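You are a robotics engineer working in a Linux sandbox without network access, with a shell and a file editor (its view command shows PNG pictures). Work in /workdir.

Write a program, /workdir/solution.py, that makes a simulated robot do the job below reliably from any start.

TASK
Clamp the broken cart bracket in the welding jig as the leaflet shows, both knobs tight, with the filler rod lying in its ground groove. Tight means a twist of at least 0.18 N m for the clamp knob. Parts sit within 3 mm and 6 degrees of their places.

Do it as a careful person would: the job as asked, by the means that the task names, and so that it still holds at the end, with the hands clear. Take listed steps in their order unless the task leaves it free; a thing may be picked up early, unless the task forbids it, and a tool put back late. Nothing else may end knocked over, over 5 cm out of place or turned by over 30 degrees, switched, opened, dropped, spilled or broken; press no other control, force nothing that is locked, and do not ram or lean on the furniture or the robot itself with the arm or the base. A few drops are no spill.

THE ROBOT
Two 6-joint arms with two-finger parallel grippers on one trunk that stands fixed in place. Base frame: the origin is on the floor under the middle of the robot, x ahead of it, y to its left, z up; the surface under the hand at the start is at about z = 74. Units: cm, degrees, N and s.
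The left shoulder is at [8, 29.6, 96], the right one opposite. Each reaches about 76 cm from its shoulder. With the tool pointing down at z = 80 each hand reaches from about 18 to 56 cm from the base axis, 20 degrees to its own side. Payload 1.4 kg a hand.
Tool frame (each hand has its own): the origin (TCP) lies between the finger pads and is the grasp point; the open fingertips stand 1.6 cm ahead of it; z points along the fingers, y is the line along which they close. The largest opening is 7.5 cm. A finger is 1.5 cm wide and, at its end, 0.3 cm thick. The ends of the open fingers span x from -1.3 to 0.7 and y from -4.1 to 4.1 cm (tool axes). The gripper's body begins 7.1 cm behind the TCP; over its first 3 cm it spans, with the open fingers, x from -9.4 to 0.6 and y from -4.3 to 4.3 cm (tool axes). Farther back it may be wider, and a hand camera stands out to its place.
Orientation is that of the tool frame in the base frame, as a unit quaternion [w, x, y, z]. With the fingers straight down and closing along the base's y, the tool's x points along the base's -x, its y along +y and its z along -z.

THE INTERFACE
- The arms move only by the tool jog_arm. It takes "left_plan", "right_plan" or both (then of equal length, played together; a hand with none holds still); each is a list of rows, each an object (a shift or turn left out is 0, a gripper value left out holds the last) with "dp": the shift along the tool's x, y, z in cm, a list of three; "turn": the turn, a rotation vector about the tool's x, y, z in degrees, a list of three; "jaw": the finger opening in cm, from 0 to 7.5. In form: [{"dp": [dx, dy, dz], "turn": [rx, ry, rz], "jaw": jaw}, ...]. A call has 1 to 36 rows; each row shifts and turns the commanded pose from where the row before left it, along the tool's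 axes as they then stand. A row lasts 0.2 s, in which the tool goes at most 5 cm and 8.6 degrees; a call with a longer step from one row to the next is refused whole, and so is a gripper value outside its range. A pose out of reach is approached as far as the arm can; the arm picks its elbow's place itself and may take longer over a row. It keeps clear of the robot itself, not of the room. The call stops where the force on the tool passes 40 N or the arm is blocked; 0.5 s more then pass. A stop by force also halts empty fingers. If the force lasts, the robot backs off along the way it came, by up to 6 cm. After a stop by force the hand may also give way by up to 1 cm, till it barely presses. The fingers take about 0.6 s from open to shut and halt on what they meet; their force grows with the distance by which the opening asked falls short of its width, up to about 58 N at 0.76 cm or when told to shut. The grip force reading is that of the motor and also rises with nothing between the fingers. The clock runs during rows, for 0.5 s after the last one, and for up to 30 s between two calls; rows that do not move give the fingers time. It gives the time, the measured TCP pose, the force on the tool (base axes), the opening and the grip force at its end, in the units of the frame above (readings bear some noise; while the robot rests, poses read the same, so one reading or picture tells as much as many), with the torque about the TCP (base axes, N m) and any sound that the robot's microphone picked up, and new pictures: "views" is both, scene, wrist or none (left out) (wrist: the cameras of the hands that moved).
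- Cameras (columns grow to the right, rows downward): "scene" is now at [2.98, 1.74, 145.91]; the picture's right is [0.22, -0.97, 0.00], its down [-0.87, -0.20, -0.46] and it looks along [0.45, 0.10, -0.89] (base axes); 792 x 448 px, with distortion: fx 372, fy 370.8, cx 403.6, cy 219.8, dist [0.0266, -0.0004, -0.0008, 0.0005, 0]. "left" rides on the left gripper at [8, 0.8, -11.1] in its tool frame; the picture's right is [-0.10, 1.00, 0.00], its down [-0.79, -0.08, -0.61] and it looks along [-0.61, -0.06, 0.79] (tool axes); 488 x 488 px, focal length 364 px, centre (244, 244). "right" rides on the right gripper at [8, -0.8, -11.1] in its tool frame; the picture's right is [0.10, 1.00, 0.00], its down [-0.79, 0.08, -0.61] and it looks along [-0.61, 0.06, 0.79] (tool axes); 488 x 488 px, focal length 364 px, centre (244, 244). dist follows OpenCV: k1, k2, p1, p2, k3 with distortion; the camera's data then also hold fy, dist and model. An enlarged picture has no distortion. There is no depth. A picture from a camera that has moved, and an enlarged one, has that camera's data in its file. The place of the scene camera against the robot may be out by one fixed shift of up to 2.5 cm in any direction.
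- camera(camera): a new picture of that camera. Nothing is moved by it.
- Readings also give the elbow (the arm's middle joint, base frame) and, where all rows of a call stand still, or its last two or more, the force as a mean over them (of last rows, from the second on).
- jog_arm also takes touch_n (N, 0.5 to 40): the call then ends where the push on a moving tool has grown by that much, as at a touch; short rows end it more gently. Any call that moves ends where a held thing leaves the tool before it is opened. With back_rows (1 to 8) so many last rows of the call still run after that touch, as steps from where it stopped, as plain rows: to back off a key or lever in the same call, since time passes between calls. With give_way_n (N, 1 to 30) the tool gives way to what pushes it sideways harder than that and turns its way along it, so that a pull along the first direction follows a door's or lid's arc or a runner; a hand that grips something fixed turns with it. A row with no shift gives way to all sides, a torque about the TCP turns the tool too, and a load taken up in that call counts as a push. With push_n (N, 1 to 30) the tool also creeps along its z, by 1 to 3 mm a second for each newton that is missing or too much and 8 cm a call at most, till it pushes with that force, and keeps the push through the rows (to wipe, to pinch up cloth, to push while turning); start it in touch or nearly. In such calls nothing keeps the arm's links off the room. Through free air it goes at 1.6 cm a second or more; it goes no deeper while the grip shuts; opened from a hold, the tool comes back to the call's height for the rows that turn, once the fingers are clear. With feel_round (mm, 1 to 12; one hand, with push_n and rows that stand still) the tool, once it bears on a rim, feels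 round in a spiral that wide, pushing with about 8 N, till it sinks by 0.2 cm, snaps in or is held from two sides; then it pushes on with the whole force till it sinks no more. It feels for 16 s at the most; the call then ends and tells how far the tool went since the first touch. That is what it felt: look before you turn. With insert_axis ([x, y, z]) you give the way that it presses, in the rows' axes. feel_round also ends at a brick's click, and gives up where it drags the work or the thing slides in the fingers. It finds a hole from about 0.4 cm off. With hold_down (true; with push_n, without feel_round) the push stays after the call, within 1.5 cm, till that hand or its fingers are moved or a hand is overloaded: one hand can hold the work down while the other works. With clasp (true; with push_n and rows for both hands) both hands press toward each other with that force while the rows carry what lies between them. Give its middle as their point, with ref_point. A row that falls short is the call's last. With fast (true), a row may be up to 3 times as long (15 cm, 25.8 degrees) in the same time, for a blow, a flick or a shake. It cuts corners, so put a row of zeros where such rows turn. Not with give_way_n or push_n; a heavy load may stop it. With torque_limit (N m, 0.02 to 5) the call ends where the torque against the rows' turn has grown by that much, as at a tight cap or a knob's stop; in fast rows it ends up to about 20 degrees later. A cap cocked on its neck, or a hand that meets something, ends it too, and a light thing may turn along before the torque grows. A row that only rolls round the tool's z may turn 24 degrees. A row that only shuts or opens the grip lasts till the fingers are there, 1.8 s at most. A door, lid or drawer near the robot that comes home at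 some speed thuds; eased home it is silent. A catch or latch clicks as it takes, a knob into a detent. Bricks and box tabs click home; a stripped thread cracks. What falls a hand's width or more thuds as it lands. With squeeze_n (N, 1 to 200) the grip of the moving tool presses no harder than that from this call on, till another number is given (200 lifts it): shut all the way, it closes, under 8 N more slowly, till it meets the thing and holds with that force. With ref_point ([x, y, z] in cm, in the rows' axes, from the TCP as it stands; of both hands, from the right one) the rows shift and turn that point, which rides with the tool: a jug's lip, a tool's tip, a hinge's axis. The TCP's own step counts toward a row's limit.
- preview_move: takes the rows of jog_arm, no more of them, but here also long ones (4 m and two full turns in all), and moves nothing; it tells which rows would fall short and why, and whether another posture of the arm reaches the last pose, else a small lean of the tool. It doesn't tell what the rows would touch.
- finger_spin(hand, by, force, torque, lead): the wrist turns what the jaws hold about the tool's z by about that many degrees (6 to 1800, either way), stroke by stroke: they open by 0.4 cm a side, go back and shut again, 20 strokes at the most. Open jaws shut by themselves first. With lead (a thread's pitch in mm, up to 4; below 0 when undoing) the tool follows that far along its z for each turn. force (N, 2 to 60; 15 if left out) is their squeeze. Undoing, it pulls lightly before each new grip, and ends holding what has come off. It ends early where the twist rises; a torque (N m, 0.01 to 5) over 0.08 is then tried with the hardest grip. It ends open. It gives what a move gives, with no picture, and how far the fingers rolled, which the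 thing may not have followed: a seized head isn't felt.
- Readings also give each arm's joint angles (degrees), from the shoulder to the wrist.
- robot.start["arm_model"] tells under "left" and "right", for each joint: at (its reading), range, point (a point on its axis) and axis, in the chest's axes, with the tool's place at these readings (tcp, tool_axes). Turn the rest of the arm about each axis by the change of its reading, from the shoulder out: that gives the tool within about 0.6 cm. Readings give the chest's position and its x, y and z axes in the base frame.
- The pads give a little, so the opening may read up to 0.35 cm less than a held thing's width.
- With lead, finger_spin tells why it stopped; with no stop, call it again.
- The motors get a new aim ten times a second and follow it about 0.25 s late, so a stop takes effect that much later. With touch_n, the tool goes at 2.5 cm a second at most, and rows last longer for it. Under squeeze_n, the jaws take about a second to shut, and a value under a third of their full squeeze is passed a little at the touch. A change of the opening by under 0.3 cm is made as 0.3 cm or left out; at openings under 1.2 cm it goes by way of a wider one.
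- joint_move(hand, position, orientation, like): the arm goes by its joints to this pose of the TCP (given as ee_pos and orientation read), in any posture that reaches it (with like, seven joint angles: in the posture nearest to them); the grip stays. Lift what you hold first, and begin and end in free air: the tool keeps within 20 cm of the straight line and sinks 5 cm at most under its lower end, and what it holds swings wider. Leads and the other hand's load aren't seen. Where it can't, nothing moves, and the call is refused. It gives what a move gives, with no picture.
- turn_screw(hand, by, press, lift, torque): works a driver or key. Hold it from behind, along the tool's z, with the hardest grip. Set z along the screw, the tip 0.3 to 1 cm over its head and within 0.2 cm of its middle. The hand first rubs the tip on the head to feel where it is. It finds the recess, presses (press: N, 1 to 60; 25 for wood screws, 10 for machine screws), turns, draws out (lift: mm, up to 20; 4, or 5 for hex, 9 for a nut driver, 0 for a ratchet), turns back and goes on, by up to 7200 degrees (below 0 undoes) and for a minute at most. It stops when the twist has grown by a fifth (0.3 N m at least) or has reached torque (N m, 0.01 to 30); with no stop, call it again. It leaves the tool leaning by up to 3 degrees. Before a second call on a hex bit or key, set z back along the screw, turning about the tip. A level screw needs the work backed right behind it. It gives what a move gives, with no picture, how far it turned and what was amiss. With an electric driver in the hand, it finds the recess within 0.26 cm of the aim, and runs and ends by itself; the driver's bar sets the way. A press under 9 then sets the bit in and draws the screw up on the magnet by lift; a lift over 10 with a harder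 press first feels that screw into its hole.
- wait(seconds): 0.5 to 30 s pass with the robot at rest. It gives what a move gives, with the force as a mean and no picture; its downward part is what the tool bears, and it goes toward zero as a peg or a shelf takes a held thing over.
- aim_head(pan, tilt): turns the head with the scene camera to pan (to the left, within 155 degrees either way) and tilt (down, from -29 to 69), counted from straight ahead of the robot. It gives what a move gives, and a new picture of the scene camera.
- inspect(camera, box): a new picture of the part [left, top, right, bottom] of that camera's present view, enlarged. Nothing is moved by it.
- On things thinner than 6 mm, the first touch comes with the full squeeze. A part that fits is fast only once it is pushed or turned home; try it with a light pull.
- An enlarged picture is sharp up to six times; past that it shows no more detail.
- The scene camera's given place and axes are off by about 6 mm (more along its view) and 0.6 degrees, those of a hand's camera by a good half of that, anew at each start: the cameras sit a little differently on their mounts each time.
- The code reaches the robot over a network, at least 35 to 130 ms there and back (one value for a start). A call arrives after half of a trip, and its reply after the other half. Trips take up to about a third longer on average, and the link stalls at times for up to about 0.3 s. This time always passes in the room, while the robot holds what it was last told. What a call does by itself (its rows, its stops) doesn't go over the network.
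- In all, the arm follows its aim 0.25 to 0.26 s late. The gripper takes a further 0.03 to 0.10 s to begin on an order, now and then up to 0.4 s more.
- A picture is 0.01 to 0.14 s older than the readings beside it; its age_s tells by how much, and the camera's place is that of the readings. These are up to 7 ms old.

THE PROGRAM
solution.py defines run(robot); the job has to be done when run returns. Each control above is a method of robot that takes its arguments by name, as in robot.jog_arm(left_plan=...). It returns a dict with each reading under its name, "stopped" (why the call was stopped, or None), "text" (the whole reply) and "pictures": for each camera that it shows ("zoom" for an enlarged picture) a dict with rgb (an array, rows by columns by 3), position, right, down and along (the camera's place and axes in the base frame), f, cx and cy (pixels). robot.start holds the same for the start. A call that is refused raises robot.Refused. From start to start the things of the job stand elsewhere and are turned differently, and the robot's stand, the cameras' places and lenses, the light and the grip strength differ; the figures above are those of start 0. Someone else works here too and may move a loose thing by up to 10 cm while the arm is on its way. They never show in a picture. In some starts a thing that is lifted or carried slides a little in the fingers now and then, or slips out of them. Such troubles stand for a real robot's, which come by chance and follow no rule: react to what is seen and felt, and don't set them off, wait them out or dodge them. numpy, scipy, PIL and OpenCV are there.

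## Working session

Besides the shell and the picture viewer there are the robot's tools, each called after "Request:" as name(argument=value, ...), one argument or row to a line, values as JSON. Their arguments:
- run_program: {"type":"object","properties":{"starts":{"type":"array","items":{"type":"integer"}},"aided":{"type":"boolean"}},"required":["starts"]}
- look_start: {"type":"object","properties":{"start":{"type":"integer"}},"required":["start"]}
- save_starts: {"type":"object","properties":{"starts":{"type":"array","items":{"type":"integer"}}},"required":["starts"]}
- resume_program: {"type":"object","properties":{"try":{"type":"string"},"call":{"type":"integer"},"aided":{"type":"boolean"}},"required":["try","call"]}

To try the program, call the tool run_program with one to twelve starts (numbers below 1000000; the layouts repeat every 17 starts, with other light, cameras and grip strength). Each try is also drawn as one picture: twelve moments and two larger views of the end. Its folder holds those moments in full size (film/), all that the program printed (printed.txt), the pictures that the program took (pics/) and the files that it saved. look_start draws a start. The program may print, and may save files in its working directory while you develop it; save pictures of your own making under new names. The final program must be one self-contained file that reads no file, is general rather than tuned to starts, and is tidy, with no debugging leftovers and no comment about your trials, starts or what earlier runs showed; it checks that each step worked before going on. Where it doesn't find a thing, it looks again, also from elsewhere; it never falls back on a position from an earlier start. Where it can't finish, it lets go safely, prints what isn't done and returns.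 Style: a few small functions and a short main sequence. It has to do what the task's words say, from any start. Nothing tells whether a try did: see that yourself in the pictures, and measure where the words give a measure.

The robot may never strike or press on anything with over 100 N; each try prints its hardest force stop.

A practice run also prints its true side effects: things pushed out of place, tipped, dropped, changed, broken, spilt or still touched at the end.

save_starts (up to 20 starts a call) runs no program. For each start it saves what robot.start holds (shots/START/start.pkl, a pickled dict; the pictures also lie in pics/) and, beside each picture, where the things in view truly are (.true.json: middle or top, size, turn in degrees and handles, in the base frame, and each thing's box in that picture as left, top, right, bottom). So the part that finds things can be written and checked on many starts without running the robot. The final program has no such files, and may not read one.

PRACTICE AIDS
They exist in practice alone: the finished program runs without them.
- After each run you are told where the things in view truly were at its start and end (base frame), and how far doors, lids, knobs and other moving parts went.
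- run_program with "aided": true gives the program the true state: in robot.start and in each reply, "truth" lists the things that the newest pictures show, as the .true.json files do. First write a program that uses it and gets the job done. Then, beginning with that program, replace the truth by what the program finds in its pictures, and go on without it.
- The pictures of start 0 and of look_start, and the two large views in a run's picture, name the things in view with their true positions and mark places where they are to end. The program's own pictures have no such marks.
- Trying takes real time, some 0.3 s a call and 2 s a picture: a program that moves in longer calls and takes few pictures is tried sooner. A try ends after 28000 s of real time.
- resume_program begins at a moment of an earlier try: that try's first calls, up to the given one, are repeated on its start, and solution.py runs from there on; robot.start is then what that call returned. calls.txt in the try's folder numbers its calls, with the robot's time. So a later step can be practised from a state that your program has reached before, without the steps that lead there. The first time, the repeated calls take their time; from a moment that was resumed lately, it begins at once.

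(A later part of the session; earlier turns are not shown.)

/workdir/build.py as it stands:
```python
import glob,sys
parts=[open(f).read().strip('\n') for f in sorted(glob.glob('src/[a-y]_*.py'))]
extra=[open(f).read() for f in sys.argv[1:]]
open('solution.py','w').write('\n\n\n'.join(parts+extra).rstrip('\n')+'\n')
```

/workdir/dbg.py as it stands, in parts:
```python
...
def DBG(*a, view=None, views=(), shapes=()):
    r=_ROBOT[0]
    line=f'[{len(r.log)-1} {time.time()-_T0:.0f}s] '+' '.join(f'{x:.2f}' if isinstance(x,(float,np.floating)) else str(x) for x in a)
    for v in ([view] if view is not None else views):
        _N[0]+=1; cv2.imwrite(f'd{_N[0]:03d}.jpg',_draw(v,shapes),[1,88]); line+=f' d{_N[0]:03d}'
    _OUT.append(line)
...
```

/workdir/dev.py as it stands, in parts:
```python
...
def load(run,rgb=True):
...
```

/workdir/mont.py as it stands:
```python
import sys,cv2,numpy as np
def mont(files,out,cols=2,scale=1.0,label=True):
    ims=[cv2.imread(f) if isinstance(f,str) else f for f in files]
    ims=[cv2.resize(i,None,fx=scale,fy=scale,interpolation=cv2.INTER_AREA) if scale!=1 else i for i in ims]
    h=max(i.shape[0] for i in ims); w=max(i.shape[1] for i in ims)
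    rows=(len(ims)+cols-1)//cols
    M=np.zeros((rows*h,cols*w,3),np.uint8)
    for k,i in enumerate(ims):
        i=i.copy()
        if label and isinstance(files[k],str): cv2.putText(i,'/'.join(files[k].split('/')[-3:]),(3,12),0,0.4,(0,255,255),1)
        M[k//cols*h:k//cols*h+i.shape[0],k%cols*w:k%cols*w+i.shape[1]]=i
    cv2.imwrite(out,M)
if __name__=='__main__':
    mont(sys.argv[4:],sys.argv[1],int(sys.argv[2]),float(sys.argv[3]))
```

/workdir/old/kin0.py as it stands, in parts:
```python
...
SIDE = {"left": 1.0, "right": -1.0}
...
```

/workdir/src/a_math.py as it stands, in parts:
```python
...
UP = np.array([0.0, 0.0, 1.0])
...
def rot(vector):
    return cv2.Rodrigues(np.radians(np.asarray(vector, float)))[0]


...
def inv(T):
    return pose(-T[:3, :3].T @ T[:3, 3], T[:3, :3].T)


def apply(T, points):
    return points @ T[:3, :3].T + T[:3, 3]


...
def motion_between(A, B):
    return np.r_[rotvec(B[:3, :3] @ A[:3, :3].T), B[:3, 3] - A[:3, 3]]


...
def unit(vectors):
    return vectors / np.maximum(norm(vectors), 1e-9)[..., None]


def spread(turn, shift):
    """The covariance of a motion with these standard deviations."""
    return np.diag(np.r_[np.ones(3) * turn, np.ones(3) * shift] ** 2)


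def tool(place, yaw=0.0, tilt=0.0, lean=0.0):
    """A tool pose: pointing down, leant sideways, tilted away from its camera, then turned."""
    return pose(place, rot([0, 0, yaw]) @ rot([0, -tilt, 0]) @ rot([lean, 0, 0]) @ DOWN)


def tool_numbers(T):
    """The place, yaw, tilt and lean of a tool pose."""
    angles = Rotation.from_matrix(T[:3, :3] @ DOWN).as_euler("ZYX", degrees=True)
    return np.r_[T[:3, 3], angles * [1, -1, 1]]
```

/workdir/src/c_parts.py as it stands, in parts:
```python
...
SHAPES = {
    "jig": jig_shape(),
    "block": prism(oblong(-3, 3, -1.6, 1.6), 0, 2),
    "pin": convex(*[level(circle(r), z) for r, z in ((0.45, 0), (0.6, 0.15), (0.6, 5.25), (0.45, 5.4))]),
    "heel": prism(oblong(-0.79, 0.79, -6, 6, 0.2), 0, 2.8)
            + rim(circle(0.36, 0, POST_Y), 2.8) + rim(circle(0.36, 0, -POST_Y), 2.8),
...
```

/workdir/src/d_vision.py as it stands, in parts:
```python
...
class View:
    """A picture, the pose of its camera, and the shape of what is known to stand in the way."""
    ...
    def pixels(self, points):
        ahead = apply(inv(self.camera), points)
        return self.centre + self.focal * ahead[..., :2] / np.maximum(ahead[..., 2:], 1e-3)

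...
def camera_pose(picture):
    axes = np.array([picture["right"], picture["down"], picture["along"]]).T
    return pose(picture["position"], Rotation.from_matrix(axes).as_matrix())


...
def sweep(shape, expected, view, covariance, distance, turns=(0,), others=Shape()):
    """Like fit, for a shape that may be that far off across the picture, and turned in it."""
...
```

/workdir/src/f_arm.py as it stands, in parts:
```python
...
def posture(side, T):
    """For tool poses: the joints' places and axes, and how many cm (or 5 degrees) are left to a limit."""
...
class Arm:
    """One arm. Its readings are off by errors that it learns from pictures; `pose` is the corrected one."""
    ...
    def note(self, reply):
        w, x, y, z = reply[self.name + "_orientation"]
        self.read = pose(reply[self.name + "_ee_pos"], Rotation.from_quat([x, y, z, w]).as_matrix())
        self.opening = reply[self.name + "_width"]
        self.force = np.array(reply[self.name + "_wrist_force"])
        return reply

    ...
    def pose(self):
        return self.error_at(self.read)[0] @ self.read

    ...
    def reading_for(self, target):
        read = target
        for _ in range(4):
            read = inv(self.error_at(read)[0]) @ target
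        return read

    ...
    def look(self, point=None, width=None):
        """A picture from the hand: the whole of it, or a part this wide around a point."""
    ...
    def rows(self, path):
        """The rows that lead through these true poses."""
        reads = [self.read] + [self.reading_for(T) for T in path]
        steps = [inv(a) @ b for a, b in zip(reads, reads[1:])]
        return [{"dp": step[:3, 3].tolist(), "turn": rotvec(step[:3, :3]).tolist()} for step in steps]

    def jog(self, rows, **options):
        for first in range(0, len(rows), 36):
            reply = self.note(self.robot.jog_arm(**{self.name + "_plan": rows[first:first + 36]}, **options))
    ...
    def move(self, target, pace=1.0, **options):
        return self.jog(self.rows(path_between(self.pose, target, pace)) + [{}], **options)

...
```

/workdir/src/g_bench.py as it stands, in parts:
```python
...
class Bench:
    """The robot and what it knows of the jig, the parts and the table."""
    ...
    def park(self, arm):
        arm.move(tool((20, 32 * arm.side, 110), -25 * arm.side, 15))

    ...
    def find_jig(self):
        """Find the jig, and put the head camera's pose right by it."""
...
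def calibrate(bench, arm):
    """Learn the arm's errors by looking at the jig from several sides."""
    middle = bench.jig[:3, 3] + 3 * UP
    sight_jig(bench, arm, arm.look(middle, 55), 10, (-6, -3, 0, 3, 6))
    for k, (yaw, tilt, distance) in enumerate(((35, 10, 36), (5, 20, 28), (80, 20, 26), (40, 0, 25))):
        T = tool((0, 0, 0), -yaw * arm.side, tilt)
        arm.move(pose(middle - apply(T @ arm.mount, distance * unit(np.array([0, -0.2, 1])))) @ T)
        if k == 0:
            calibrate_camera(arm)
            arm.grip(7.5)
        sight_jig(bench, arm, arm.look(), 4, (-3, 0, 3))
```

```bash
cd /workdir; cat > t4.py <<'E'
from dev import *
for run,rng,h in (('008_start3',range(19,30),'left'),('008_start0',range(30,48),'right')):
    L=load(run,False)
    for i in rng:
        n,k,r=L[i]
        if h+'_ee_pos' in r:
            a=Arm.__new__(Arm); a.name=h; a.note(r); print(i,n,len(k.get(h+'_plan',[])),r['clock'],tool_numbers(a.read),r[h+'_joint angles'],r[h+'_wrist_force'],r[h+'_moment'],r['stopped'])
        for c,p in r.get('pictures',{}).items(): print('    cam',(inv(a.read)@camera_pose(p))[:3,3],p.get('age_s'))
print(L[44][2]['text'])
E
python3 t4.py; python3 mont.py v/a.png 2 0.9 runs/008_start3/d00{7,8}.jpg runs/008_start0/d0{15,18}.jpg
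```

```text
19 jog_arm 1 18.8 [ 34.79  -0.56  95.52 -36.87   7.87   1.05] [46.6, 37.4, 0.0, 59.6, 75.4, 92.4, 9.7] [0.9, -0.9, -0.1] [0.0, 0.03, 0.02] None
    cam [  8.03   0.73 -11.02] 0.122
21 jog_arm 7 21.1 [34.89 -5.92 88.35 -7.45 18.77  2.16] [52.8, 40.5, 0.0, 70.8, 56.8, 104.9, 44.3] [-0.7, 0.8, -0.3] [-0.01, 0.02, -0.04] None
    cam [  8.09   0.66 -11.02] 0.12
23 jog_arm 15 25.1 [ 43.16  -0.1   86.93 -81.03  18.53  -0.07] [38.1, 44.0, 0.0, 68.2, 54.1, 77.4, -41.5] [-1.3, 0.2, 0.8] [0.0, -0.02, -0.01] None
    cam [  7.97   0.79 -11.02] 0.123
25 jog_arm 10 27.3 [ 42.02  -2.88  87.29 -56.92   4.58  -0.26] [43.2, 70.0, 0.0, 18.6, 86.9, 88.7, -13.7] [0.7, -1.6, -0.3] [0.02, -0.02, -0.01] None
    cam [  8.     0.72 -11.06] 0.092
27 jog_arm 17 30.9 [ 23.57  26.22 106.38 -32.22  11.67   0.14] [13.2, -17.4, 0.0, 98.7, 87.6, 86.3, -18.7] [0.3, -0.3, 0.9] [0.02, 0.02, 0.04] None
28 jog_arm 1 32.0 [ 23.53  26.21 106.38 -32.47  11.7    0.06] [13.3, -17.5, 0.0, 98.8, 87.6, 86.3, -18.7] [-0.7, 0.4, -1.1] [0.02, -0.02, 0.0] None
    cam [  8.03   0.67 -11.03] 0.117
    cam [-28.19 -60.04  -2.97] 0.019
31 jog_arm 12 40.0 [35.17 -3.86 95.61 36.17 13.44 -0.28] [41.9, 23.8, 0.0, 80.2, 62.6, 91.6, 5.6] [-1.2, -0.3, -0.5] [0.0, -0.02, 0.01] None
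32 jog_arm 1 41.4 [35.15 -3.9  95.51 36.19 13.26 -0.47] [42.0, 24.0, 0.0, 80.2, 62.7, 91.8, 5.6] [1.8, 0.5, 1.2] [-0.01, 0.01, 0.01] None
    cam [  8.03  -0.86 -11.05] 0.042
34 jog_arm 1 42.5 [35.16 -3.91 95.49 36.19 13.26 -0.47] [41.9, 24.0, 0.0, 80.2, 62.7, 91.8, 5.6] [0.2, -0.6, -0.3] [0.0, 0.01, 0.0] None
    cam [  8.03  -0.84 -11.06] 0.05
36 jog_arm 1 43.7 [35.14 -3.87 95.6  36.31 13.26 -0.48] [42.0, 24.0, 0.0, 80.0, 62.9, 91.8, 5.6] [0.4, 0.6, -0.2] [0.0, 0.0, -0.01] None
    cam [  8.02  -0.86 -11.01] 0.025
38 jog_arm 1 45.1 [35.17 -3.89 95.61 36.19 13.26 -0.47] [41.9, 24.0, 0.0, 80.0, 62.9, 91.8, 5.6] [-0.6, 0.0, -0.3] [0.0, -0.03, -0.03] None
    cam [  8.02  -0.87 -11.01] 0.034
40 jog_arm 7 47.5 [34.54  2.06 88.6   4.91 23.59  2.84] [50.0, 26.5, 0.0, 93.5, 40.8, 104.3, 42.0] [-0.9, -0.2, 1.2] [0.01, 0.0, -0.01] None
    cam [  8.03  -0.84 -11.01] 0.047
42 jog_arm 15 51.4 [42.9  -3.74 87.36 81.67 22.45 -3.9 ] [34.3, 32.8, 0.0, 86.6, 42.1, 76.5, -44.4] [-1.8, -1.2, -0.6] [0.02, 0.01, 0.01] None
    cam [  8.08  -0.85 -11.04] 0.046
44 jog_arm 10 54.4 [41.78  1.45 88.34 41.28  4.59 -0.5 ] [41.5, 61.4, 0.0, 33.2, 80.7, 90.5, 0.2] [-2.5, -1.7, -1.0] [0.01, -0.02, 0.02] None
    cam [  8.03  -0.85 -11.02] 0.038
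46 jog_arm 15 58.0 [ 22.56 -29.29 107.41  27.03  16.33  -1.93] [3.6, -23.5, 0.0, 100.1, 87.6, 85.3, -22.6] [-0.7, 0.4, -1.1] [0.01, 0.0, -0.01] None
47 jog_arm 1 59.2 [ 22.55 -29.22 107.48  27.04  16.55  -1.98] [3.9, -23.6, 0.0, 100.0, 87.7, 85.4, -22.3] [0.2, -1.1, -0.5] [0.02, -0.01, 0.01] None
clock: 54.4
left_ee_pos: [22.73, 29.59, 108.45]
left_orientation: [0.17, 0.212, 0.962, -0.011]
left_wrist_force: [-0.3, 0.8, -0.1]
left_moment: [0.0, -0.03, 0.01]
left_width: 0.0
left_grasp_force: 43.6
left_joint angles: [2.4, -24.9, 0.0, 98.6, 87.2, 85.5, -21.7]
left_elbow: [-3.1, 30.4, 119.88]
right_ee_pos: [41.78, 1.45, 88.34]
right_orientation: [0.039, -0.352, 0.935, 0.01]
right_wrist_force: [-2.5, -1.7, -1.0]
right_moment: [0.01, -0.02, 0.02]
right_width: 7.5
right_grasp_force: 0.0
right_joint angles: [41.5, 61.4, 0.0, 33.2, 80.7, 90.5, 0.2]
right_elbow: [24.92, -13.31, 108.61]
right joints allow a turn about the tool's z of: [120.0, -120.0]
chest position: [-0.0, -0.01, 96.0]
chest axes: [[1.0, 0.0, 0.0], [0.0, 1.0, 0.0], [0.0, 0.0, 1.0]]
head pan, tilt: [-0.1, 58.0]
```

View /workdir/v/a.png

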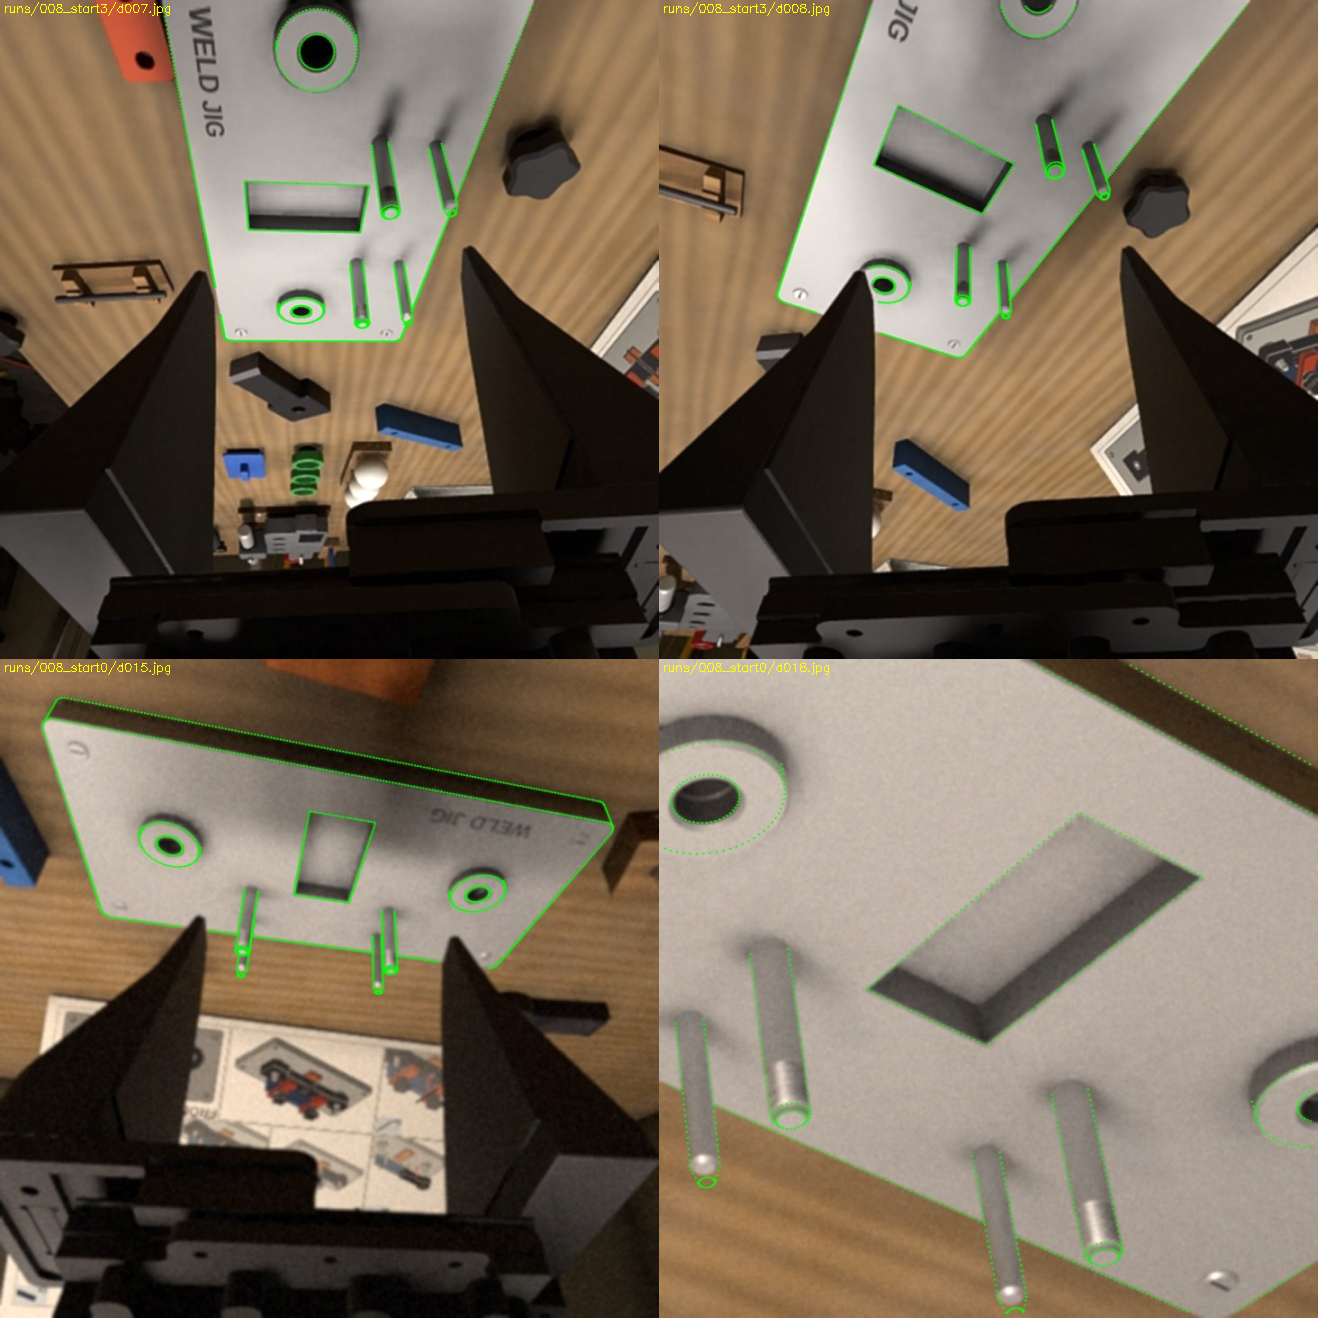

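```bash
cd /workdir; cat > t4.py <<'E'
from dev import *
ns={}; exec(open('old/kin0.py').read(),ns)
for run,rng,h in (('008_start3',(19,21,23,25,27),'left'),('008_start0',(40,42,44),'right')):
    L=load(run,False)
    for i in rng:
        n,k,r=L[i]
        a=Arm.__new__(Arm); a.name=h; a.note(r); q=np.array(r[h+'_joint angles'])
        T,fr=ns['fk'](h,q[[0,1,3,4,5,6]]); pl,ax,sp=posture(SIDE[h],a.read)
        print(i,motion_between(T,a.read),r[h+'_elbow'],pl[2],sp)
print(load('008_start3',False)[25][2]['text'][-700:])
print(load('008_start3',False)[27][2]['text'][-700:])
E
python3 t4.py
```

```text
19 [-0.    0.04 -0.06 -0.01 -0.04 -0.01] [18.42, 16.91, 116.98] [ 18.41  16.86 116.94] 2.5084618867317348
21 [-0.01  0.09 -0.15 -0.01 -0.01 -0.03] [17.59, 14.69, 116.11] [ 17.59  14.74 116.06] 6.23993357257087
23 [ 0.   -0.04  0.09 -0.    0.03 -0.  ] [22.0, 17.5, 115.01] [ 21.99  17.47 115.02] 5.7439863375252
25 [ 0.05  0.11  0.02  0.01  0.03 -0.03] [25.6, 11.71, 105.0] [ 25.66  11.56 104.61] 0.010489635822455056
27 [ 0.05  0.    0.06  0.   -0.   -0.01] [0.3, 31.3, 121.18] [  0.27  31.35 121.19] 0.08461222489243596
40 [-0.07  0.01 -0.08  0.02  0.02 -0.  ] [14.89, -19.43, 119.59] [ 14.89 -19.4  119.6 ] 9.410192414573187
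42 [ 0.03  0.06  0.   -0.04 -0.01  0.  ] [19.49, -20.79, 118.21] [ 19.45 -20.82 118.2 ] 9.17848174293305
44 [-0.09  0.07 -0.02 -0.   -0.04 -0.  ] [24.92, -13.31, 108.61] [ 24.89 -13.3  108.58] 0.7201218164997414
.0, 18.6, 86.9, 88.7, -13.7]
left_elbow: [25.6, 11.71, 105.0]
left hand out of reach, approached as far as the arm can: row 6 (row 6: joint 4 at its end (1 is at the shoulder); short by 0.6 cm and 4.0 degrees)
right_ee_pos: [21.98, -24.71, 106.08]
right_orientation: [0.095, -0.153, 0.984, 0.015]
right_wrist_force: [-1.0, -0.6, 0.9]
right_moment: [0.02, 0.04, 0.04]
right_width: 0.0
right_grasp_force: 45.6
right_joint angles: [18.4, -19.3, 0.0, 100.7, 87.6, 90.2, 0.7]
right_elbow: [-0.4, -32.09, 120.92]
left joints allow a turn about the tool's z of: [100.0, -130.0]
chest position: [-0.02, 0.01, 95.99]
chest axes: [[1.0, 0.0, 0.0], [0.0, 1.0, 0.0], [0.0, 0.0, 1.0]]
head pan, tilt: [-0.1, 58.0]
0.0, 98.7, 87.6, 86.3, -18.7]
left_elbow: [0.3, 31.3, 121.18]
left hand out of reach, approached as far as the arm can: row 13 (row 13: joint 4 at its end (1 is at the shoulder); short by 2.7 cm and 2.0 degrees)
right_ee_pos: [21.98, -24.71, 106.08]
right_orientation: [0.095, -0.153, 0.984, 0.015]
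right_wrist_force: [0.3, 0.1, -0.5]
right_moment: [0.01, -0.02, 0.01]
right_width: 0.0
right_grasp_force: 45.3
right_joint angles: [18.3, -19.3, 0.0, 100.7, 87.6, 90.2, 0.7]
right_elbow: [-0.4, -32.09, 120.92]
left joints allow a turn about the tool's z of: [40.0, -60.0]
chest position: [-0.02, 0.01, 95.99]
chest axes: [[1.0, 0.0, 0.0], [0.0, 1.0, 0.0], [0.0, 0.0, 1.0]]
head pan, tilt: [-0.1, 58.0]
```

```bash
cd /workdir
python3 - <<'E'
s=open('src/f_arm.py').read()
s=s.replace('''        reads = [self.read] + [self.reading_for(T) for T in path]
''','''        reads = [self.read] + [self.reading_for(T) for T in path]
        for read in reads[1:-1]:
            inward = unit((read[:3, 3] - (6, 30 * self.side, 0)) * [-1, -1, 0])
            while posture(self.side, read)[2] < min(0.3, posture(self.side, pose(0.2 * inward) @ read)[2]):
                read[:3, 3] += 0.2 * inward
''')
open('src/f_arm.py','w').write(s)
s=open('src/g_bench.py').read()
s=s.replace("-25 * arm.side, 15))","-25 * arm.side, 32))")
s=s.replace("(40, 0, 25))):","(30, 35, 25))):")
s=s.replace("((35, 10, 36), (5, 20, 28)","((35, 20, 36), (5, 20, 28)")
s=s.replace("unit(np.array([0, -0.2, 1]))","unit(np.array([0, -0.25, 1]))")
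open('src/g_bench.py','w').write(s)
E
cat > x1.py <<'E'
@logged
def run(robot):
    bench=Bench(robot); rng=np.random.default_rng(1)
    for arm in bench.arms: bench.park(arm)
    bench.find_jig(); data={}
    for arm in bench.arms:
        calibrate(bench,arm); DBG('errors',arm.errors); D=data[arm.name]=[]
        while len(D)<30:
            T=tool(bench.jig[:3,3]+[rng.uniform(-14,3),rng.uniform(-12,12),rng.uniform(11,17)],-arm.side*rng.uniform(-50,120),rng.uniform(-5,40))
            sp=posture(arm.side,arm.reading_for(T))[2]
            v=View(arm.lens,T@arm.mount); uv=v.pixels(bench.jig[:3,3]+2*UP)
            if sp<0.3 or (len(D)%3==0 and sp>1.2) or not(110<uv[0]<380 and 40<uv[1]<280): continue
            r=arm.move(T); v=arm.look()
            seen,score,info=sweep(SHAPES['jig'],bench.jig,v,spread(3,3),4,(-3,0,3))
            DBG(arm.name,sp,score,'short' if 'out of reach' in r['text'] else '',motion_between(arm.pose,T),motion_between(bench.jig,seen),r[arm.name+'_joint angles'])
            D.append((arm.read,inv(arm.pose)@seen,bench.jig,info,score,r[arm.name+'_joint angles'],arm.mount))
        bench.park(arm)
    pickle.dump(data,open('data.pkl','wb'))
E
python3 build.py dbg.py x1.py
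```

```text
(no output)
```

Request:
run_program(
  starts=[0,3],
)

```text
start 0: the program ran to its end; ended at 276 s after 162 calls; force stops 0; side effects: none; picture: runs/009_start0/film.png
truly, at the start (base frame, cm): backing block middle [31.6, 0.7, 75.0], turned 177.0 degrees; heel bar middle [41.0, -15.5, 75.4], turned -175.0 degrees; locating pin middle [37.3, 23.4, 77.2], turned -73.0 degrees; locating pin middle [38.6, 19.2, 77.2], turned -73.0 degrees; round bracket half middle [57.0, 23.2, 75.0], turned 96.0 degrees; square bracket half middle [63.1, -30.6, 75.0], turned -112.0 degrees; clamp strap middle [37.5, 41.2, 74.5], turned 102.0 degrees; clamp strap middle [24.4, 6.3, 74.5], turned -57.0 degrees; filler rod middle [39.8, -21.3, 75.6], turned -73.0 degrees; clamp knob middle [37.0, -29.0, 75.1], turned 79.0 degrees; clamp knob middle [56.5, -7.3, 75.1], turned -80.0 degrees; drink holder middle [27.5, -48.8, 76.8], turned -90.0 degrees; console lid middle [36.5, -44.5, 75.2], turned -90.0 degrees; ball cup middle [44.5, -40.5, 75.1], turned -90.0 degrees; ball cup middle [44.5, -47.1, 75.1], turned -90.0 degrees; pin block middle [37.9, 21.3, 75.1], turned -73.0 degrees
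truly, at the end (base frame, cm): backing block middle [31.6, 0.7, 75.0], turned 177.0 degrees; heel bar middle [41.0, -15.5, 75.4], turned -175.0 degrees; locating pin middle [37.3, 23.4, 77.2], turned -73.0 degrees; locating pin middle [38.6, 19.2, 77.2], turned -73.0 degrees; round bracket half middle [57.0, 23.2, 75.0], turned 96.0 degrees; square bracket half middle [63.1, -30.6, 75.0], turned -112.0 degrees; clamp strap middle [37.5, 41.2, 74.5], turned 102.0 degrees; clamp strap middle [24.4, 6.3, 74.5], turned -57.0 degrees; filler rod middle [39.8, -21.3, 75.6], turned -73.0 degrees; clamp knob middle [37.0, -29.0, 75.1], turned 79.0 degrees; clamp knob middle [56.5, -7.3, 75.1], turned -80.0 degrees; drink holder middle [27.5, -48.8, 76.8], turned -90.0 degrees; console lid middle [36.5, -44.5, 75.2], turned -90.0 degrees; pin block middle [37.9, 21.3, 75.1], turned -73.0 degrees; rod rest middle [39.8, -21.3, 74.8], turned -73.0 degrees; ball cup middle [44.5, -40.5, 75.1], turned -90.0 degrees

start 3: the program ran to its end; ended at 261 s after 162 calls; force stops 0; side effects: none; picture: runs/009_start3/film.png
truly, at the start (base frame, cm): backing block middle [28.0, 4.4, 75.0], turned -136.0 degrees; heel bar middle [56.5, -40.3, 75.4], turned 148.0 degrees; locating pin middle [52.2, 13.6, 77.2], turned -98.0 degrees; locating pin middle [51.6, 9.2, 77.2], turned -98.0 degrees; round bracket half middle [43.4, 25.3, 75.0], turned 110.0 degrees; square bracket half middle [41.1, -31.0, 75.0], turned -55.0 degrees; clamp strap middle [31.8, 26.8, 74.5], turned -150.0 degrees; clamp strap middle [35.5, 2.0, 74.5], turned -175.0 degrees; filler rod middle [30.4, -16.0, 75.6], turned -84.0 degrees; clamp knob middle [53.7, -4.7, 75.1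], turned 156.0 degrees; clamp knob middle [21.1, -20.9, 75.1], turned 58.0 degrees; rod rest middle [30.4, -16.0, 74.8], turned -84.0 degrees; pin block middle [51.9, 11.4, 75.1], turned -98.0 degrees
truly, at the end (base frame, cm): backing block middle [28.0, 4.4, 75.0], turned -136.0 degrees; heel bar middle [56.5, -40.3, 75.4], turned 148.0 degrees; locating pin middle [52.2, 13.6, 77.2], turned -98.0 degrees; locating pin middle [51.6, 9.2, 77.2], turned -98.0 degrees; round bracket half middle [43.4, 25.3, 75.0], turned 110.0 degrees; square bracket half middle [41.1, -31.0, 75.0], turned -55.0 degrees; clamp strap middle [31.8, 26.8, 74.5], turned -150.0 degrees; clamp strap middle [35.5, 2.0, 74.5], turned -175.0 degrees; filler rod middle [30.4, -16.0, 75.6], turned -84.0 degrees; clamp knob middle [53.7, -4.7, 75.1], turned 156.0 degrees; clamp knob middle [21.1, -20.9, 75.1], turned 58.0 degrees; rod rest middle [30.4, -16.0, 74.8], turned -84.0 degrees; drink holder middle [27.5, -58.8, 76.8], turned -90.0 degrees; console lid middle [36.5, -54.5, 75.2], turned -90.0 degrees
```

```bash
cd /workdir; grep -v mount runs/009_start0/dbg.txt | sed -n '42,80p' | cut -c1-170;  grep -v mount runs/009_start3/dbg.txt | sed -n '7,37p' | cut -c1-170
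```

```text
[101 115s] errors [-1.89  1.84 -2.34  3.12 -0.82 -1.01 -0.69  0.16  0.76  0.09  0.29  0.57 -1.09]
[103 118s] right 0.78 0.76  [ 0.02 -0.07  0.15 -0.08  0.2   0.02] [ 0.94  1.15  0.23 -0.15 -0.01 -0.12] [42.0, 61.6, 0.0, 34.3, 71.3, 80.0, -49.3]
[105 120s] right 11.85 0.76  [ 0.12  0.1  -0.6   0.13 -0.09 -0.01] [ 0.14  0.71 -0.16 -0.04 -0.22  0.04] [36.2, 24.7, 0.0, 97.8, 28.6, 84.5, -13.2]
[107 122s] right 2.16 0.74  [-0.67  0.19  0.23 -0.21 -0.13  0.06] [ 0.73  1.04  0.02 -0.24 -0.   -0.18] [44.2, 55.7, 0.0, 47.0, 73.3, 90.5, 1.2]
[109 124s] right 0.67 0.85  [ 0.04  0.34  0.22 -0.06 -0.12 -0.18] [ 0.14  0.8  -0.06 -0.14 -0.15 -0.23] [55.7, 56.9, 0.0, 33.8, 85.4, 101.2, 91.7]
[111 127s] right 9.14 0.78  [ 0.28 -0.05  0.07 -0.07  0.1  -0.01] [ 0.49  0.46 -0.09 -0.12 -0.08 -0.03] [31.5, 30.4, 0.0, 85.3, 42.7, 74.9, -40.2]
[113 130s] right 2.65 0.81  [ 0.09  0.01 -0.28  0.11  0.04  0.05] [ 0.1   1.11 -0.   -0.23 -0.27 -0.09] [52.7, 52.0, 0.0, 52.2, 74.3, 111.9, 97.3]
[115 133s] right 1.11 0.77  [-0.23  0.04  0.48 -0.    0.01  0.02] [ 0.89  1.17  0.19 -0.35  0.1  -0.19] [48.4, 62.7, 0.0, 38.7, 78.6, 90.0, 11.5]
[117 136s] right 4.88 0.84  [ 0.32 -0.52 -0.37  0.13  0.02 -0.05] [-0.31  0.88 -0.49  0.08 -0.2   0.02] [64.3, 43.8, 0.0, 63.8, 64.1, 118.6, 80.8]
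[119 138s] right 7.47 0.80  [ 0.35  0.29  0.44 -0.16  0.11  0.08] [-0.03  1.02 -0.   -0.22 -0.23 -0.04] [40.6, 27.3, 0.0, 86.6, 50.5, 105.7, 51.8]
[121 140s] right 1.20 0.71  [-0.23 -0.16 -0.11  0.01 -0.05  0.18] [ 0.45  1.08  0.03 -0.21 -0.28 -0.07] [43.6, 59.9, 0.0, 39.2, 70.4, 98.2, 51.0]
[123 143s] right 7.99 0.69  [ 0.11 -0.06  0.15  0.14 -0.08 -0.16] [ 1.03  0.57  0.16 -0.14  0.54  0.02] [47.9, 29.8, 0.0, 87.8, 48.3, 83.0, -36.5]
[125 146s] right 7.45 0.79  [-0.32  0.06 -0.74  0.1   0.05 -0.14] [-0.43  0.75 -0.15 -0.01 -0.11  0.07] [58.7, 29.5, 0.0, 90.1, 50.0, 123.7, 79.8]
[127 148s] right 0.84 0.83  [-0.15  0.54  0.55 -0.07 -0.08 -0.11] [ 0.81  1.11 -0.13 -0.14 -0.11 -0.27] [50.0, 59.4, 0.0, 35.5, 80.5, 92.1, 74.3]
[129 150s] right 8.12 0.83  [ 0.32 -0.87 -0.17  0.15  0.02  0.07] [ 0.5   0.8  -0.06 -0.04  0.26  0.14] [45.1, 20.0, 0.0, 105.2, 48.3, 99.8, 69.2]
[131 152s] right 5.00 0.75  [-0.04  0.34  0.1  -0.26 -0.01 -0.09] [ 0.74  0.51 -0.11 -0.12 -0.22 -0.03] [33.0, 47.4, 0.0, 63.9, 62.7, 90.2, -17.9]
[133 155s] right 0.59 0.82  [-0.53  0.03 -0.42  0.09 -0.14 -0.17] [ 0.08  0.79 -0.06 -0.12 -0.21 -0.24] [54.0, 60.8, 0.0, 32.5, 81.7, 101.4, 87.8]
[135 157s] right 8.72 0.82  [ 0.8  -0.42  0.51  0.09  0.22  0.21] [-0.05  0.65  0.    0.15  0.05  0.08] [61.0, 37.6, 0.0, 80.9, 42.6, 109.2, 49.4]
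[137 158s] right 8.62 0.88  [-0.31  0.6  -0.21 -0.33 -0.13 -0.  ] [ 0.64  0.82  0.09 -0.02  0.46  0.13] [51.6, 28.2, 0.0, 96.7, 44.5, 97.3, 45.5]
[139 160s] right 1.04 0.79  [-0.23 -0.22 -0.07  0.24 -0.03 -0.11] [-0.65  0.57 -0.49  0.17 -0.63  0.02] [65.2, 57.8, 0.0, 38.0, 75.3, 128.4, 83.4]
[141 163s] right 3.35 0.82  [-0.01 -0.09 -0.   -0.18  0.01  0.04] [ 0.8   0.7   0.13 -0.19  0.16 -0.11] [50.1, 48.4, 0.0, 56.6, 71.6, 91.0, -48.5]
[143 165s] right 9.87 0.74  [ 0.6   0.07  0.24  0.14  0.24 -0.07] [ 1.3   0.35 -0.06 -0.15  0.37  0.2 ] [32.5, 32.8, 0.0, 91.5, 38.8, 57.3, -66.6]
[145 168s] right 0.74 0.71  [-0.56  0.17 -0.41 -0.   -0.16 -0.08] [ 0.6   0.81  0.2  -0.22 -0.04 -0.22] [44.3, 59.6, 0.0, 34.3, 77.7, 90.7, 4.1]
[147 169s] right 6.94 0.74  [ 0.47 -0.27 -0.07  0.13  0.12  0.11] [ 0.16  0.83 -0.15 -0.07 -0.36 -0.02] [37.4, 40.3, 0.0, 74.0, 51.4, 97.7, 32.7]
[149 171s] right 6.07 0.82  [-0.16  0.09  0.42 -0.07 -0.11 -0.07] [ 1.56  0.13  0.43 -0.01  0.42 -0.11] [53.3, 41.3, 0.0, 76.2, 57.7, 91.0, 11.9]
[151 173s] right 0.44 0.81  [-0.63  0.66 -0.28 -0.19 -0.33  0.08] [ 0.75  1.17 -0.07 -0.23 -0.02 -0.25] [51.9, 58.8, 0.0, 33.9, 84.8, 89.6, 33.7]
[153 175s] right 4.66 0.82  [ 1.03 -0.94  0.43  0.4   0.43  0.01] [ 0.62  1.01 -0.15 -0.13  0.17 -0.05] [45.7, 35.0, 0.0, 75.4, 65.9, 88.9, -56.9]
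[155 178s] right 6.92 0.83  [-0.31  0.12 -0.41 -0.11 -0.06 -0.01] [ 0.53  0.77  0.18 -0.12  0.35  0.03] [48.2, 29.0, 0.0, 88.3, 53.1, 95.0, 39.5]
[157 180s] right 0.72 0.75  [-0.26 -0.02 -0.08 -0.05 -0.1  -0.22] [-0.4   0.77 -0.3   0.   -0.5  -0.08] [59.3, 63.9, 0.0, 31.9, 77.8, 118.3, 86.4]
[159 182s] right 7.75 0.75  [-0.18  0.61  0.38  0.05  0.21 -0.  ] [ 0.47  0.57 -0.02 -0.15 -0.24 -0.1 ] [32.2, 33.1, 0.0, 79.1, 44.6, 81.6, -25.2]
[161 184s] right 6.39 0.82  [ 0.18 -0.32 -0.29  0.04  0.   -0.01] [ 0.7   0.72  0.15 -0.24  0.13  0.01] [38.3, 34.4, 0.0, 80.9, 56.7, 94.4, 38.0]
[162 186s] spent {'jog_arm': (80, 97), 'aim_head': (1, 1), 'inspect': (7, 6), 'camera': (74, 46)}
[26 26s] left 0.47 0.89  [-0.03  0.15 -0.37 -0.01  0.13 -0.24] [-0.24  0.17  0.07  0.1   0.03  0.05] [43.9, 60.2, 0.0, 39.3, 86.3, 90.4, -1.0]
[28 29s] left 2.18 0.83  [ 0.45 -0.03  0.31 -0.04 -0.01  0.11] [ 0.22 -0.11  0.02  0.02  0.14  0.03] [54.3, 52.9, 0.0, 48.6, 72.9, 121.1, 75.2]
[30 32s] left 1.57 0.87  [-0.31 -0.07 -0.44  0.17 -0.08  0.02] [-0.25  0.07 -0.1  -0.1  -0.17  0.05] [43.8, 59.5, 0.0, 42.7, 77.3, 88.0, -44.0]
[32 33s] left 0.92 0.89  [-0.51  0.2   0.32 -0.13 -0.07 -0.04] [-0.34  0.19 -0.05 -0.14 -0.1  -0.1 ] [43.5, 58.8, 0.0, 33.6, 73.4, 83.7, -25.1]
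[34 36s] left 4.03 0.84  [ 0.38 -0.33  0.28 -0.    0.25  0.  ] [ 0.09 -0.15  0.02  0.1   0.09  0.04] [57.3, 46.8, 0.0, 65.2, 67.9, 107.6, 82.3]
[36 39s] left 8.48 0.85  [ 0.01  0.49 -0.61  0.15 -0.06 -0.  ] [-0.22  0.22  0.12  0.1  -0.08  0.19] [40.3, 26.3, 0.0, 94.0, 44.7, 82.2, -27.8]
[38 42s] left 1.14 0.88  [-0.07 -0.26  0.38 -0.02 -0.19  0.04] [-0.07  0.26 -0.1  -0.12  0.02 -0.01] [45.7, 50.7, 0.0, 49.3, 82.3, 92.5, 93.1]
[40 45s] left 9.28 0.85  [-0.15 -0.01 -0.31  0.08  0.07 -0.13] [-0.15  0.3   0.18 -0.04 -0.06  0.03] [33.8, 30.3, 0.0, 87.0, 41.9, 74.3, -35.2]
[42 47s] left 13.55 0.83  [ 0.14 -0.12  0.48 -0.01 -0.09  0.03] [-0.11  0.08 -0.06 -0.04 -0.12  0.12] [42.9, 21.8, 0.0, 109.8, 20.2, 88.5, -4.4]
[44 49s] left 1.14 0.87  [-0.21  0.27  0.06 -0.06  0.05 -0.05] [-0.27  0.21  0.12  0.1   0.1   0.  ] [38.3, 58.0, 0.0, 41.9, 82.6, 90.1, 47.9]
[46 51s] left 2.24 0.86  [ 0.23 -0.27 -0.52 -0.02  0.18  0.07] [-0.24  0.06 -0.08  0.04 -0.07  0.01] [53.4, 54.8, 0.0, 47.0, 76.2, 91.4, 17.5]
[48 53s] left 15.18 0.84  [ 0.09 -0.02  0.09  0.17 -0.05  0.05] [-0.04  0.03  0.07  0.1   0.08  0.05] [43.8, 18.7, 0.0, 114.4, 11.9, 94.8, 4.8]
[50 55s] left 0.74 0.83  [-0.36  0.22  0.41 -0.14 -0.08 -0.29] [ 0.11  0.14  0.29  0.1   0.25 -0.06] [49.2, 65.7, 0.0, 31.4, 81.9, 109.2, 78.9]
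[52 57s] left 8.48 0.86  [ 0.09 -0.19 -0.35 -0.02 -0.03  0.26] [-0.19 -0.02 -0.07  0.03 -0.    0.06] [52.7, 35.0, 0.0, 82.6, 45.3, 99.6, 24.0]
[54 59s] left 6.86 0.85  [ 0.27 -0.04 -0.43 -0.03  0.14 -0.14] [-0.21  0.2   0.15  0.11 -0.01  0.02] [47.9, 41.3, 0.0, 75.9, 53.8, 93.2, 14.0]
[56 60s] left 0.65 0.89  [ 0.07  0.28  0.16  0.11 -0.14 -0.03] [-0.26 -0.   -0.19 -0.02 -0.14  0.04] [52.9, 58.9, 0.0, 39.5, 83.2, 90.4, -11.1]
[58 62s] left 6.73 0.86  [ 0.09 -0.68  0.43 -0.05  0.16  0.14] [-0.28 -0.06  0.15  0.24 -0.    0.12] [46.7, 34.2, 0.0, 81.8, 54.9, 91.6, 7.3]
[60 64s] left 1.70 0.90  [-0.18  0.37 -0.17  0.06 -0.14 -0.12] [-0.46 -0.    0.08  0.15 -0.03  0.04] [43.8, 54.3, 0.0, 49.3, 78.8, 90.9, -10.0]
[62 66s] left 0.61 0.89  [ 0.37  0.16  0.15 -0.09 -0.11  0.  ] [-0.14 -0.01 -0.16  0.03  0.01 -0.01] [51.0, 56.1, 0.0, 39.0, 83.7, 94.6, 55.8]
[64 67s] left 1.33 0.86  [-0.38 -0.11 -0.05 -0.01  0.19  0.07] [ 0.09 -0.02  0.14  0.17  0.19 -0.07] [56.9, 57.4, 0.0, 37.1, 82.2, 98.2, 53.2]
[66 70s] left 10.60 0.84  [-0.21  0.06 -0.39  0.11 -0.18 -0.16] [-0.25  0.35  0.11  0.02 -0.19  0.21] [30.9, 31.3, 0.0, 98.1, 34.9, 55.9, -62.3]
[68 71s] left 1.19 0.91  [ 0.02 -0.28  0.56  0.04  0.03 -0.01] [-0.33  0.13  0.04 -0.01 -0.01 -0.11] [49.5, 56.2, 0.0, 37.9, 74.0, 82.5, -29.8]
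[70 74s] left 5.91 0.87  [ 0.2   0.12 -0.16 -0.18  0.11  0.18] [-0.14  0.1   0.18  0.16  0.09  0.03] [38.1, 44.0, 0.0, 68.9, 57.7, 93.6, 15.2]
[72 75s] left 2.55 0.75  [ 0.2   0.18  0.03  0.24 -0.17 -0.19] [ 0.18  0.13  0.03 -0.04  0.21 -0.1 ] [49.1, 54.5, 0.0, 52.3, 59.8, 112.8, 53.8]
[74 76s] left 0.44 0.85  [-0.62 -0.03 -0.23 -0.05  0.01 -0.04] [ 2.42  2.1  -0.07 -1.22  1.51 -1.51] [50.0, 69.0, 0.0, 23.1, 79.4, 102.3, 45.7]
[76 78s] left 7.01 0.86  [ 0.36  0.12 -0.08  0.03  0.16  0.37] [-0.17  0.35  0.17 -0.07 -0.03 -0.01] [34.3, 39.7, 0.0, 75.3, 46.2, 73.3, -39.7]
[78 80s] left 9.65 0.89  [ 0.08  0.1   0.4  -0.13 -0.05 -0.19] [0.05 0.   0.02 0.09 0.12 0.04] [55.4, 32.1, 0.0, 87.3, 39.6, 108.8, 35.9]
[80 83s] left 0.55 0.84  [-0.11 -0.1  -0.17 -0.02  0.08 -0.31] [ 0.39  0.1   0.05 -0.06  0.3  -0.15] [59.9, 66.1, 0.0, 26.8, 86.2, 106.0, 78.1]
[82 85s] left 13.28 0.83  [ 0.15 -0.06 -0.03 -0.01  0.12  0.4 ] [-0.23  0.17  0.09  0.08 -0.07  0.19] [42.5, 17.4, 0.0, 115.9, 20.5, 72.0, -31.7]
[84 87s] left 5.65 0.85  [-0.16  0.17 -0.14  0.06 -0.14 -0.03] [-0.46  0.35  0.1  -0.14 -0.13  0.02] [38.4, 42.1, 0.0, 69.0, 59.5, 62.5, -68.8]
[86 89s] jig right 0.84 [ 2.81  5.67 -0.52 -4.38  2.88 -2.44] d009
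```

```bash
cd /workdir; cat > t5.py <<'E'
from dev import *
from scipy.optimize import least_squares
def model(side,read,q,P):
    places,axes,_=posture(side,read)
    loads=(np.cross(apply(read,np.array([-3.,0,-9]))-places,-UP)*axes).sum(1)/10
    turns=P['off']+np.r_[0,P['sag']*loads[1:5],0]+P['gain']*(q-[45,45,60,60,90,0])/50+P['back']*np.tanh(loads*10)
    E=pose(P['shift'])@pose(places[0],rot(np.r_[P['tilt'],0]))@pose(-places[0])
    for p,a,t in zip(places,axes,turns): E=E@pose(p,rot(t*a))@pose(-p)
    return E@read@pose(P['tpos'],rot(P['trot']))
S=dict(off=[1.5,1.5,2,4,2,2],shift=[2,2,1],sag=[.3,.5,.5,.5],tilt=[.5,.5],tpos=[.15]*3,trot=[.3]*3,gain=[.5]*6,back=[.2]*6)
for run in ('009_start0','009_start3'):
    data=pickle.load(open(f'runs/{run}/data.pkl','rb'))
    for h,D in data.items():
        D=[d for d in D if d[5][3]>25]
        W=[np.linalg.cholesky(np.linalg.inv(np.linalg.inv(d[3]/10+.01*np.eye(6))+spread(.15,.08))).T for d in D]
        for use in (['off','shift','sag'],['off','shift','sag','tilt'],['off','shift','sag','tilt','tpos','trot'],['off','shift','sag','tilt','gain'],['off','shift','tilt']):
            sig=np.concatenate([S[k] for k in use])
            def P(x):
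                p={k:np.zeros(len(v)) for k,v in S.items()}; i=0
                for k in use: p[k]=x[i:i+len(S[k])]; i+=len(S[k])
                return p
            def R(x):
                p=P(x); return np.array([motion_between(model(SIDE[h],d[0],np.array(d[5])[[0,1,3,4,5,6]],p)@d[1],d[2]) for d in D])
            s=least_squares(lambda x:np.r_[np.concatenate([w@r for w,r in zip(W,R(x))]),x/sig],np.zeros(len(sig)),max_nfev=4)
            print(run,h,'chi',round(2*s.cost),R(s.x).std(0),' '.join(f'{k}{P(s.x)[k]}' for k in use if k not in('off','shift') or len(use)==4))
E
python3 t5.py
```

```text
009_start0 left chi 8840 [1.11 1.36 0.62 0.92 0.59 0.78] sag[0.84 0.26 1.87 0.16]
009_start0 left chi 8636 [1.1  1.36 0.61 0.92 0.6  0.77] off[ 0.4  -0.55 -1.34  4.18 -0.54  1.72] shift[0.79 0.35 1.19] sag[0.94 0.32 1.86 0.42] tilt[-1.47  0.12]
009_start0 left chi 8300 [1.09 1.34 0.61 0.88 0.6  0.75] sag[0.94 0.24 1.58 0.3 ] tilt[-1.75  0.08] tpos[ 0.15  0.33 -0.24] trot[-0.2  -0.14  0.67]
009_start0 left chi 7913 [1.12 1.3  0.61 0.85 0.59 0.71] sag[0.38 1.29 2.32 0.29] tilt[-1.68  0.35] gain[ 0.09 -1.1  -1.91  0.3   0.88 -0.01]
009_start0 left chi 9876 [1.16 1.46 0.61 1.   0.63 0.78] tilt[0.05 1.17]
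009_start0 right chi 171 [0.23 0.22 0.18 0.1  0.11 0.09] sag[ 0.06 -0.24  0.52  1.08]
009_start0 right chi 109 [0.21 0.21 0.15 0.09 0.1  0.05] off[-0.43  1.15  0.14  2.22 -0.56  0.46] shift[ 0.15 -0.23  0.7 ] sag[-0.01  0.07  0.35  0.83] tilt[-0.62 -0.66]
009_start0 right chi 77 [0.19 0.21 0.15 0.07 0.08 0.05] sag[ 0.08 -0.13  0.43  0.45] tilt[-0.42 -0.8 ] tpos[ 0.09 -0.03 -0.15] trot[0.05 0.07 0.02]
009_start0 right chi 85 [0.18 0.2  0.16 0.07 0.09 0.05] sag[ 0.17 -0.11  0.24 -0.27] tilt[-0.24 -1.01] gain[ 0.06  0.14  0.22 -0.17 -0.79  0.02]
009_start0 right chi 133 [0.21 0.21 0.15 0.11 0.11 0.06] tilt[-0.98 -0.29]
009_start3 left chi 91 [0.15 0.11 0.13 0.08 0.1  0.03] sag[0.01 0.17 0.25 0.79]
009_start3 left chi 87 [0.15 0.08 0.12 0.08 0.1  0.03] off[ 0.27 -0.47 -0.13 -2.32  0.24 -1.54] shift[ 0.12 -0.57  0.57] sag[0.03 0.14 0.23 0.61] tilt[0.43 0.29]
009_start3 left chi 55 [0.11 0.11 0.11 0.06 0.06 0.03] sag[0.1  0.01 0.21 0.24] tilt[ 0.19 -0.06] tpos[ 0.09 -0.03 -0.06] trot[ 0.1   0.18 -0.02]
009_start3 left chi 72 [0.13 0.09 0.12 0.07 0.08 0.03] sag[ 0.07  0.07  0.   -0.28] tilt[0.16 0.04] gain[ 0.03 -0.06 -0.17 -0.38  0.63 -0.05]
009_start3 left chi 104 [0.16 0.12 0.11 0.08 0.11 0.04] tilt[0.76 0.62]
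009_start3 right chi 4864 [0.34 1.13 0.45 0.85 0.33 0.57] sag[-0.19 -0.35  0.91 -0.13]
009_start3 right chi 4772 [0.35 1.1  0.46 0.85 0.33 0.55] off[ 0.8  -0.27  1.01 -5.02 -0.23  0.19] shift[-0.74 -1.31  0.15] sag[-0.25 -0.37  0.89 -0.3 ] tilt[-1.08 -0.1 ]
009_start3 right chi 4748 [0.35 1.1  0.46 0.84 0.33 0.56] sag[-0.24 -0.43  0.9  -0.35] tilt[-1.07 -0.13] tpos[ 0.1   0.04 -0.01] trot[ 0.07 -0.11  0.06]
009_start3 right chi 4690 [0.35 1.07 0.47 0.83 0.35 0.55] sag[ 0.3  -0.79  0.05 -0.68] tilt[-0.83 -0.71] gain[ 0.18 -0.2   0.68 -0.44 -0.23  0.04]
009_start3 right chi 4848 [0.34 1.13 0.46 0.86 0.34 0.55] tilt[-0.79 -0.39]
```

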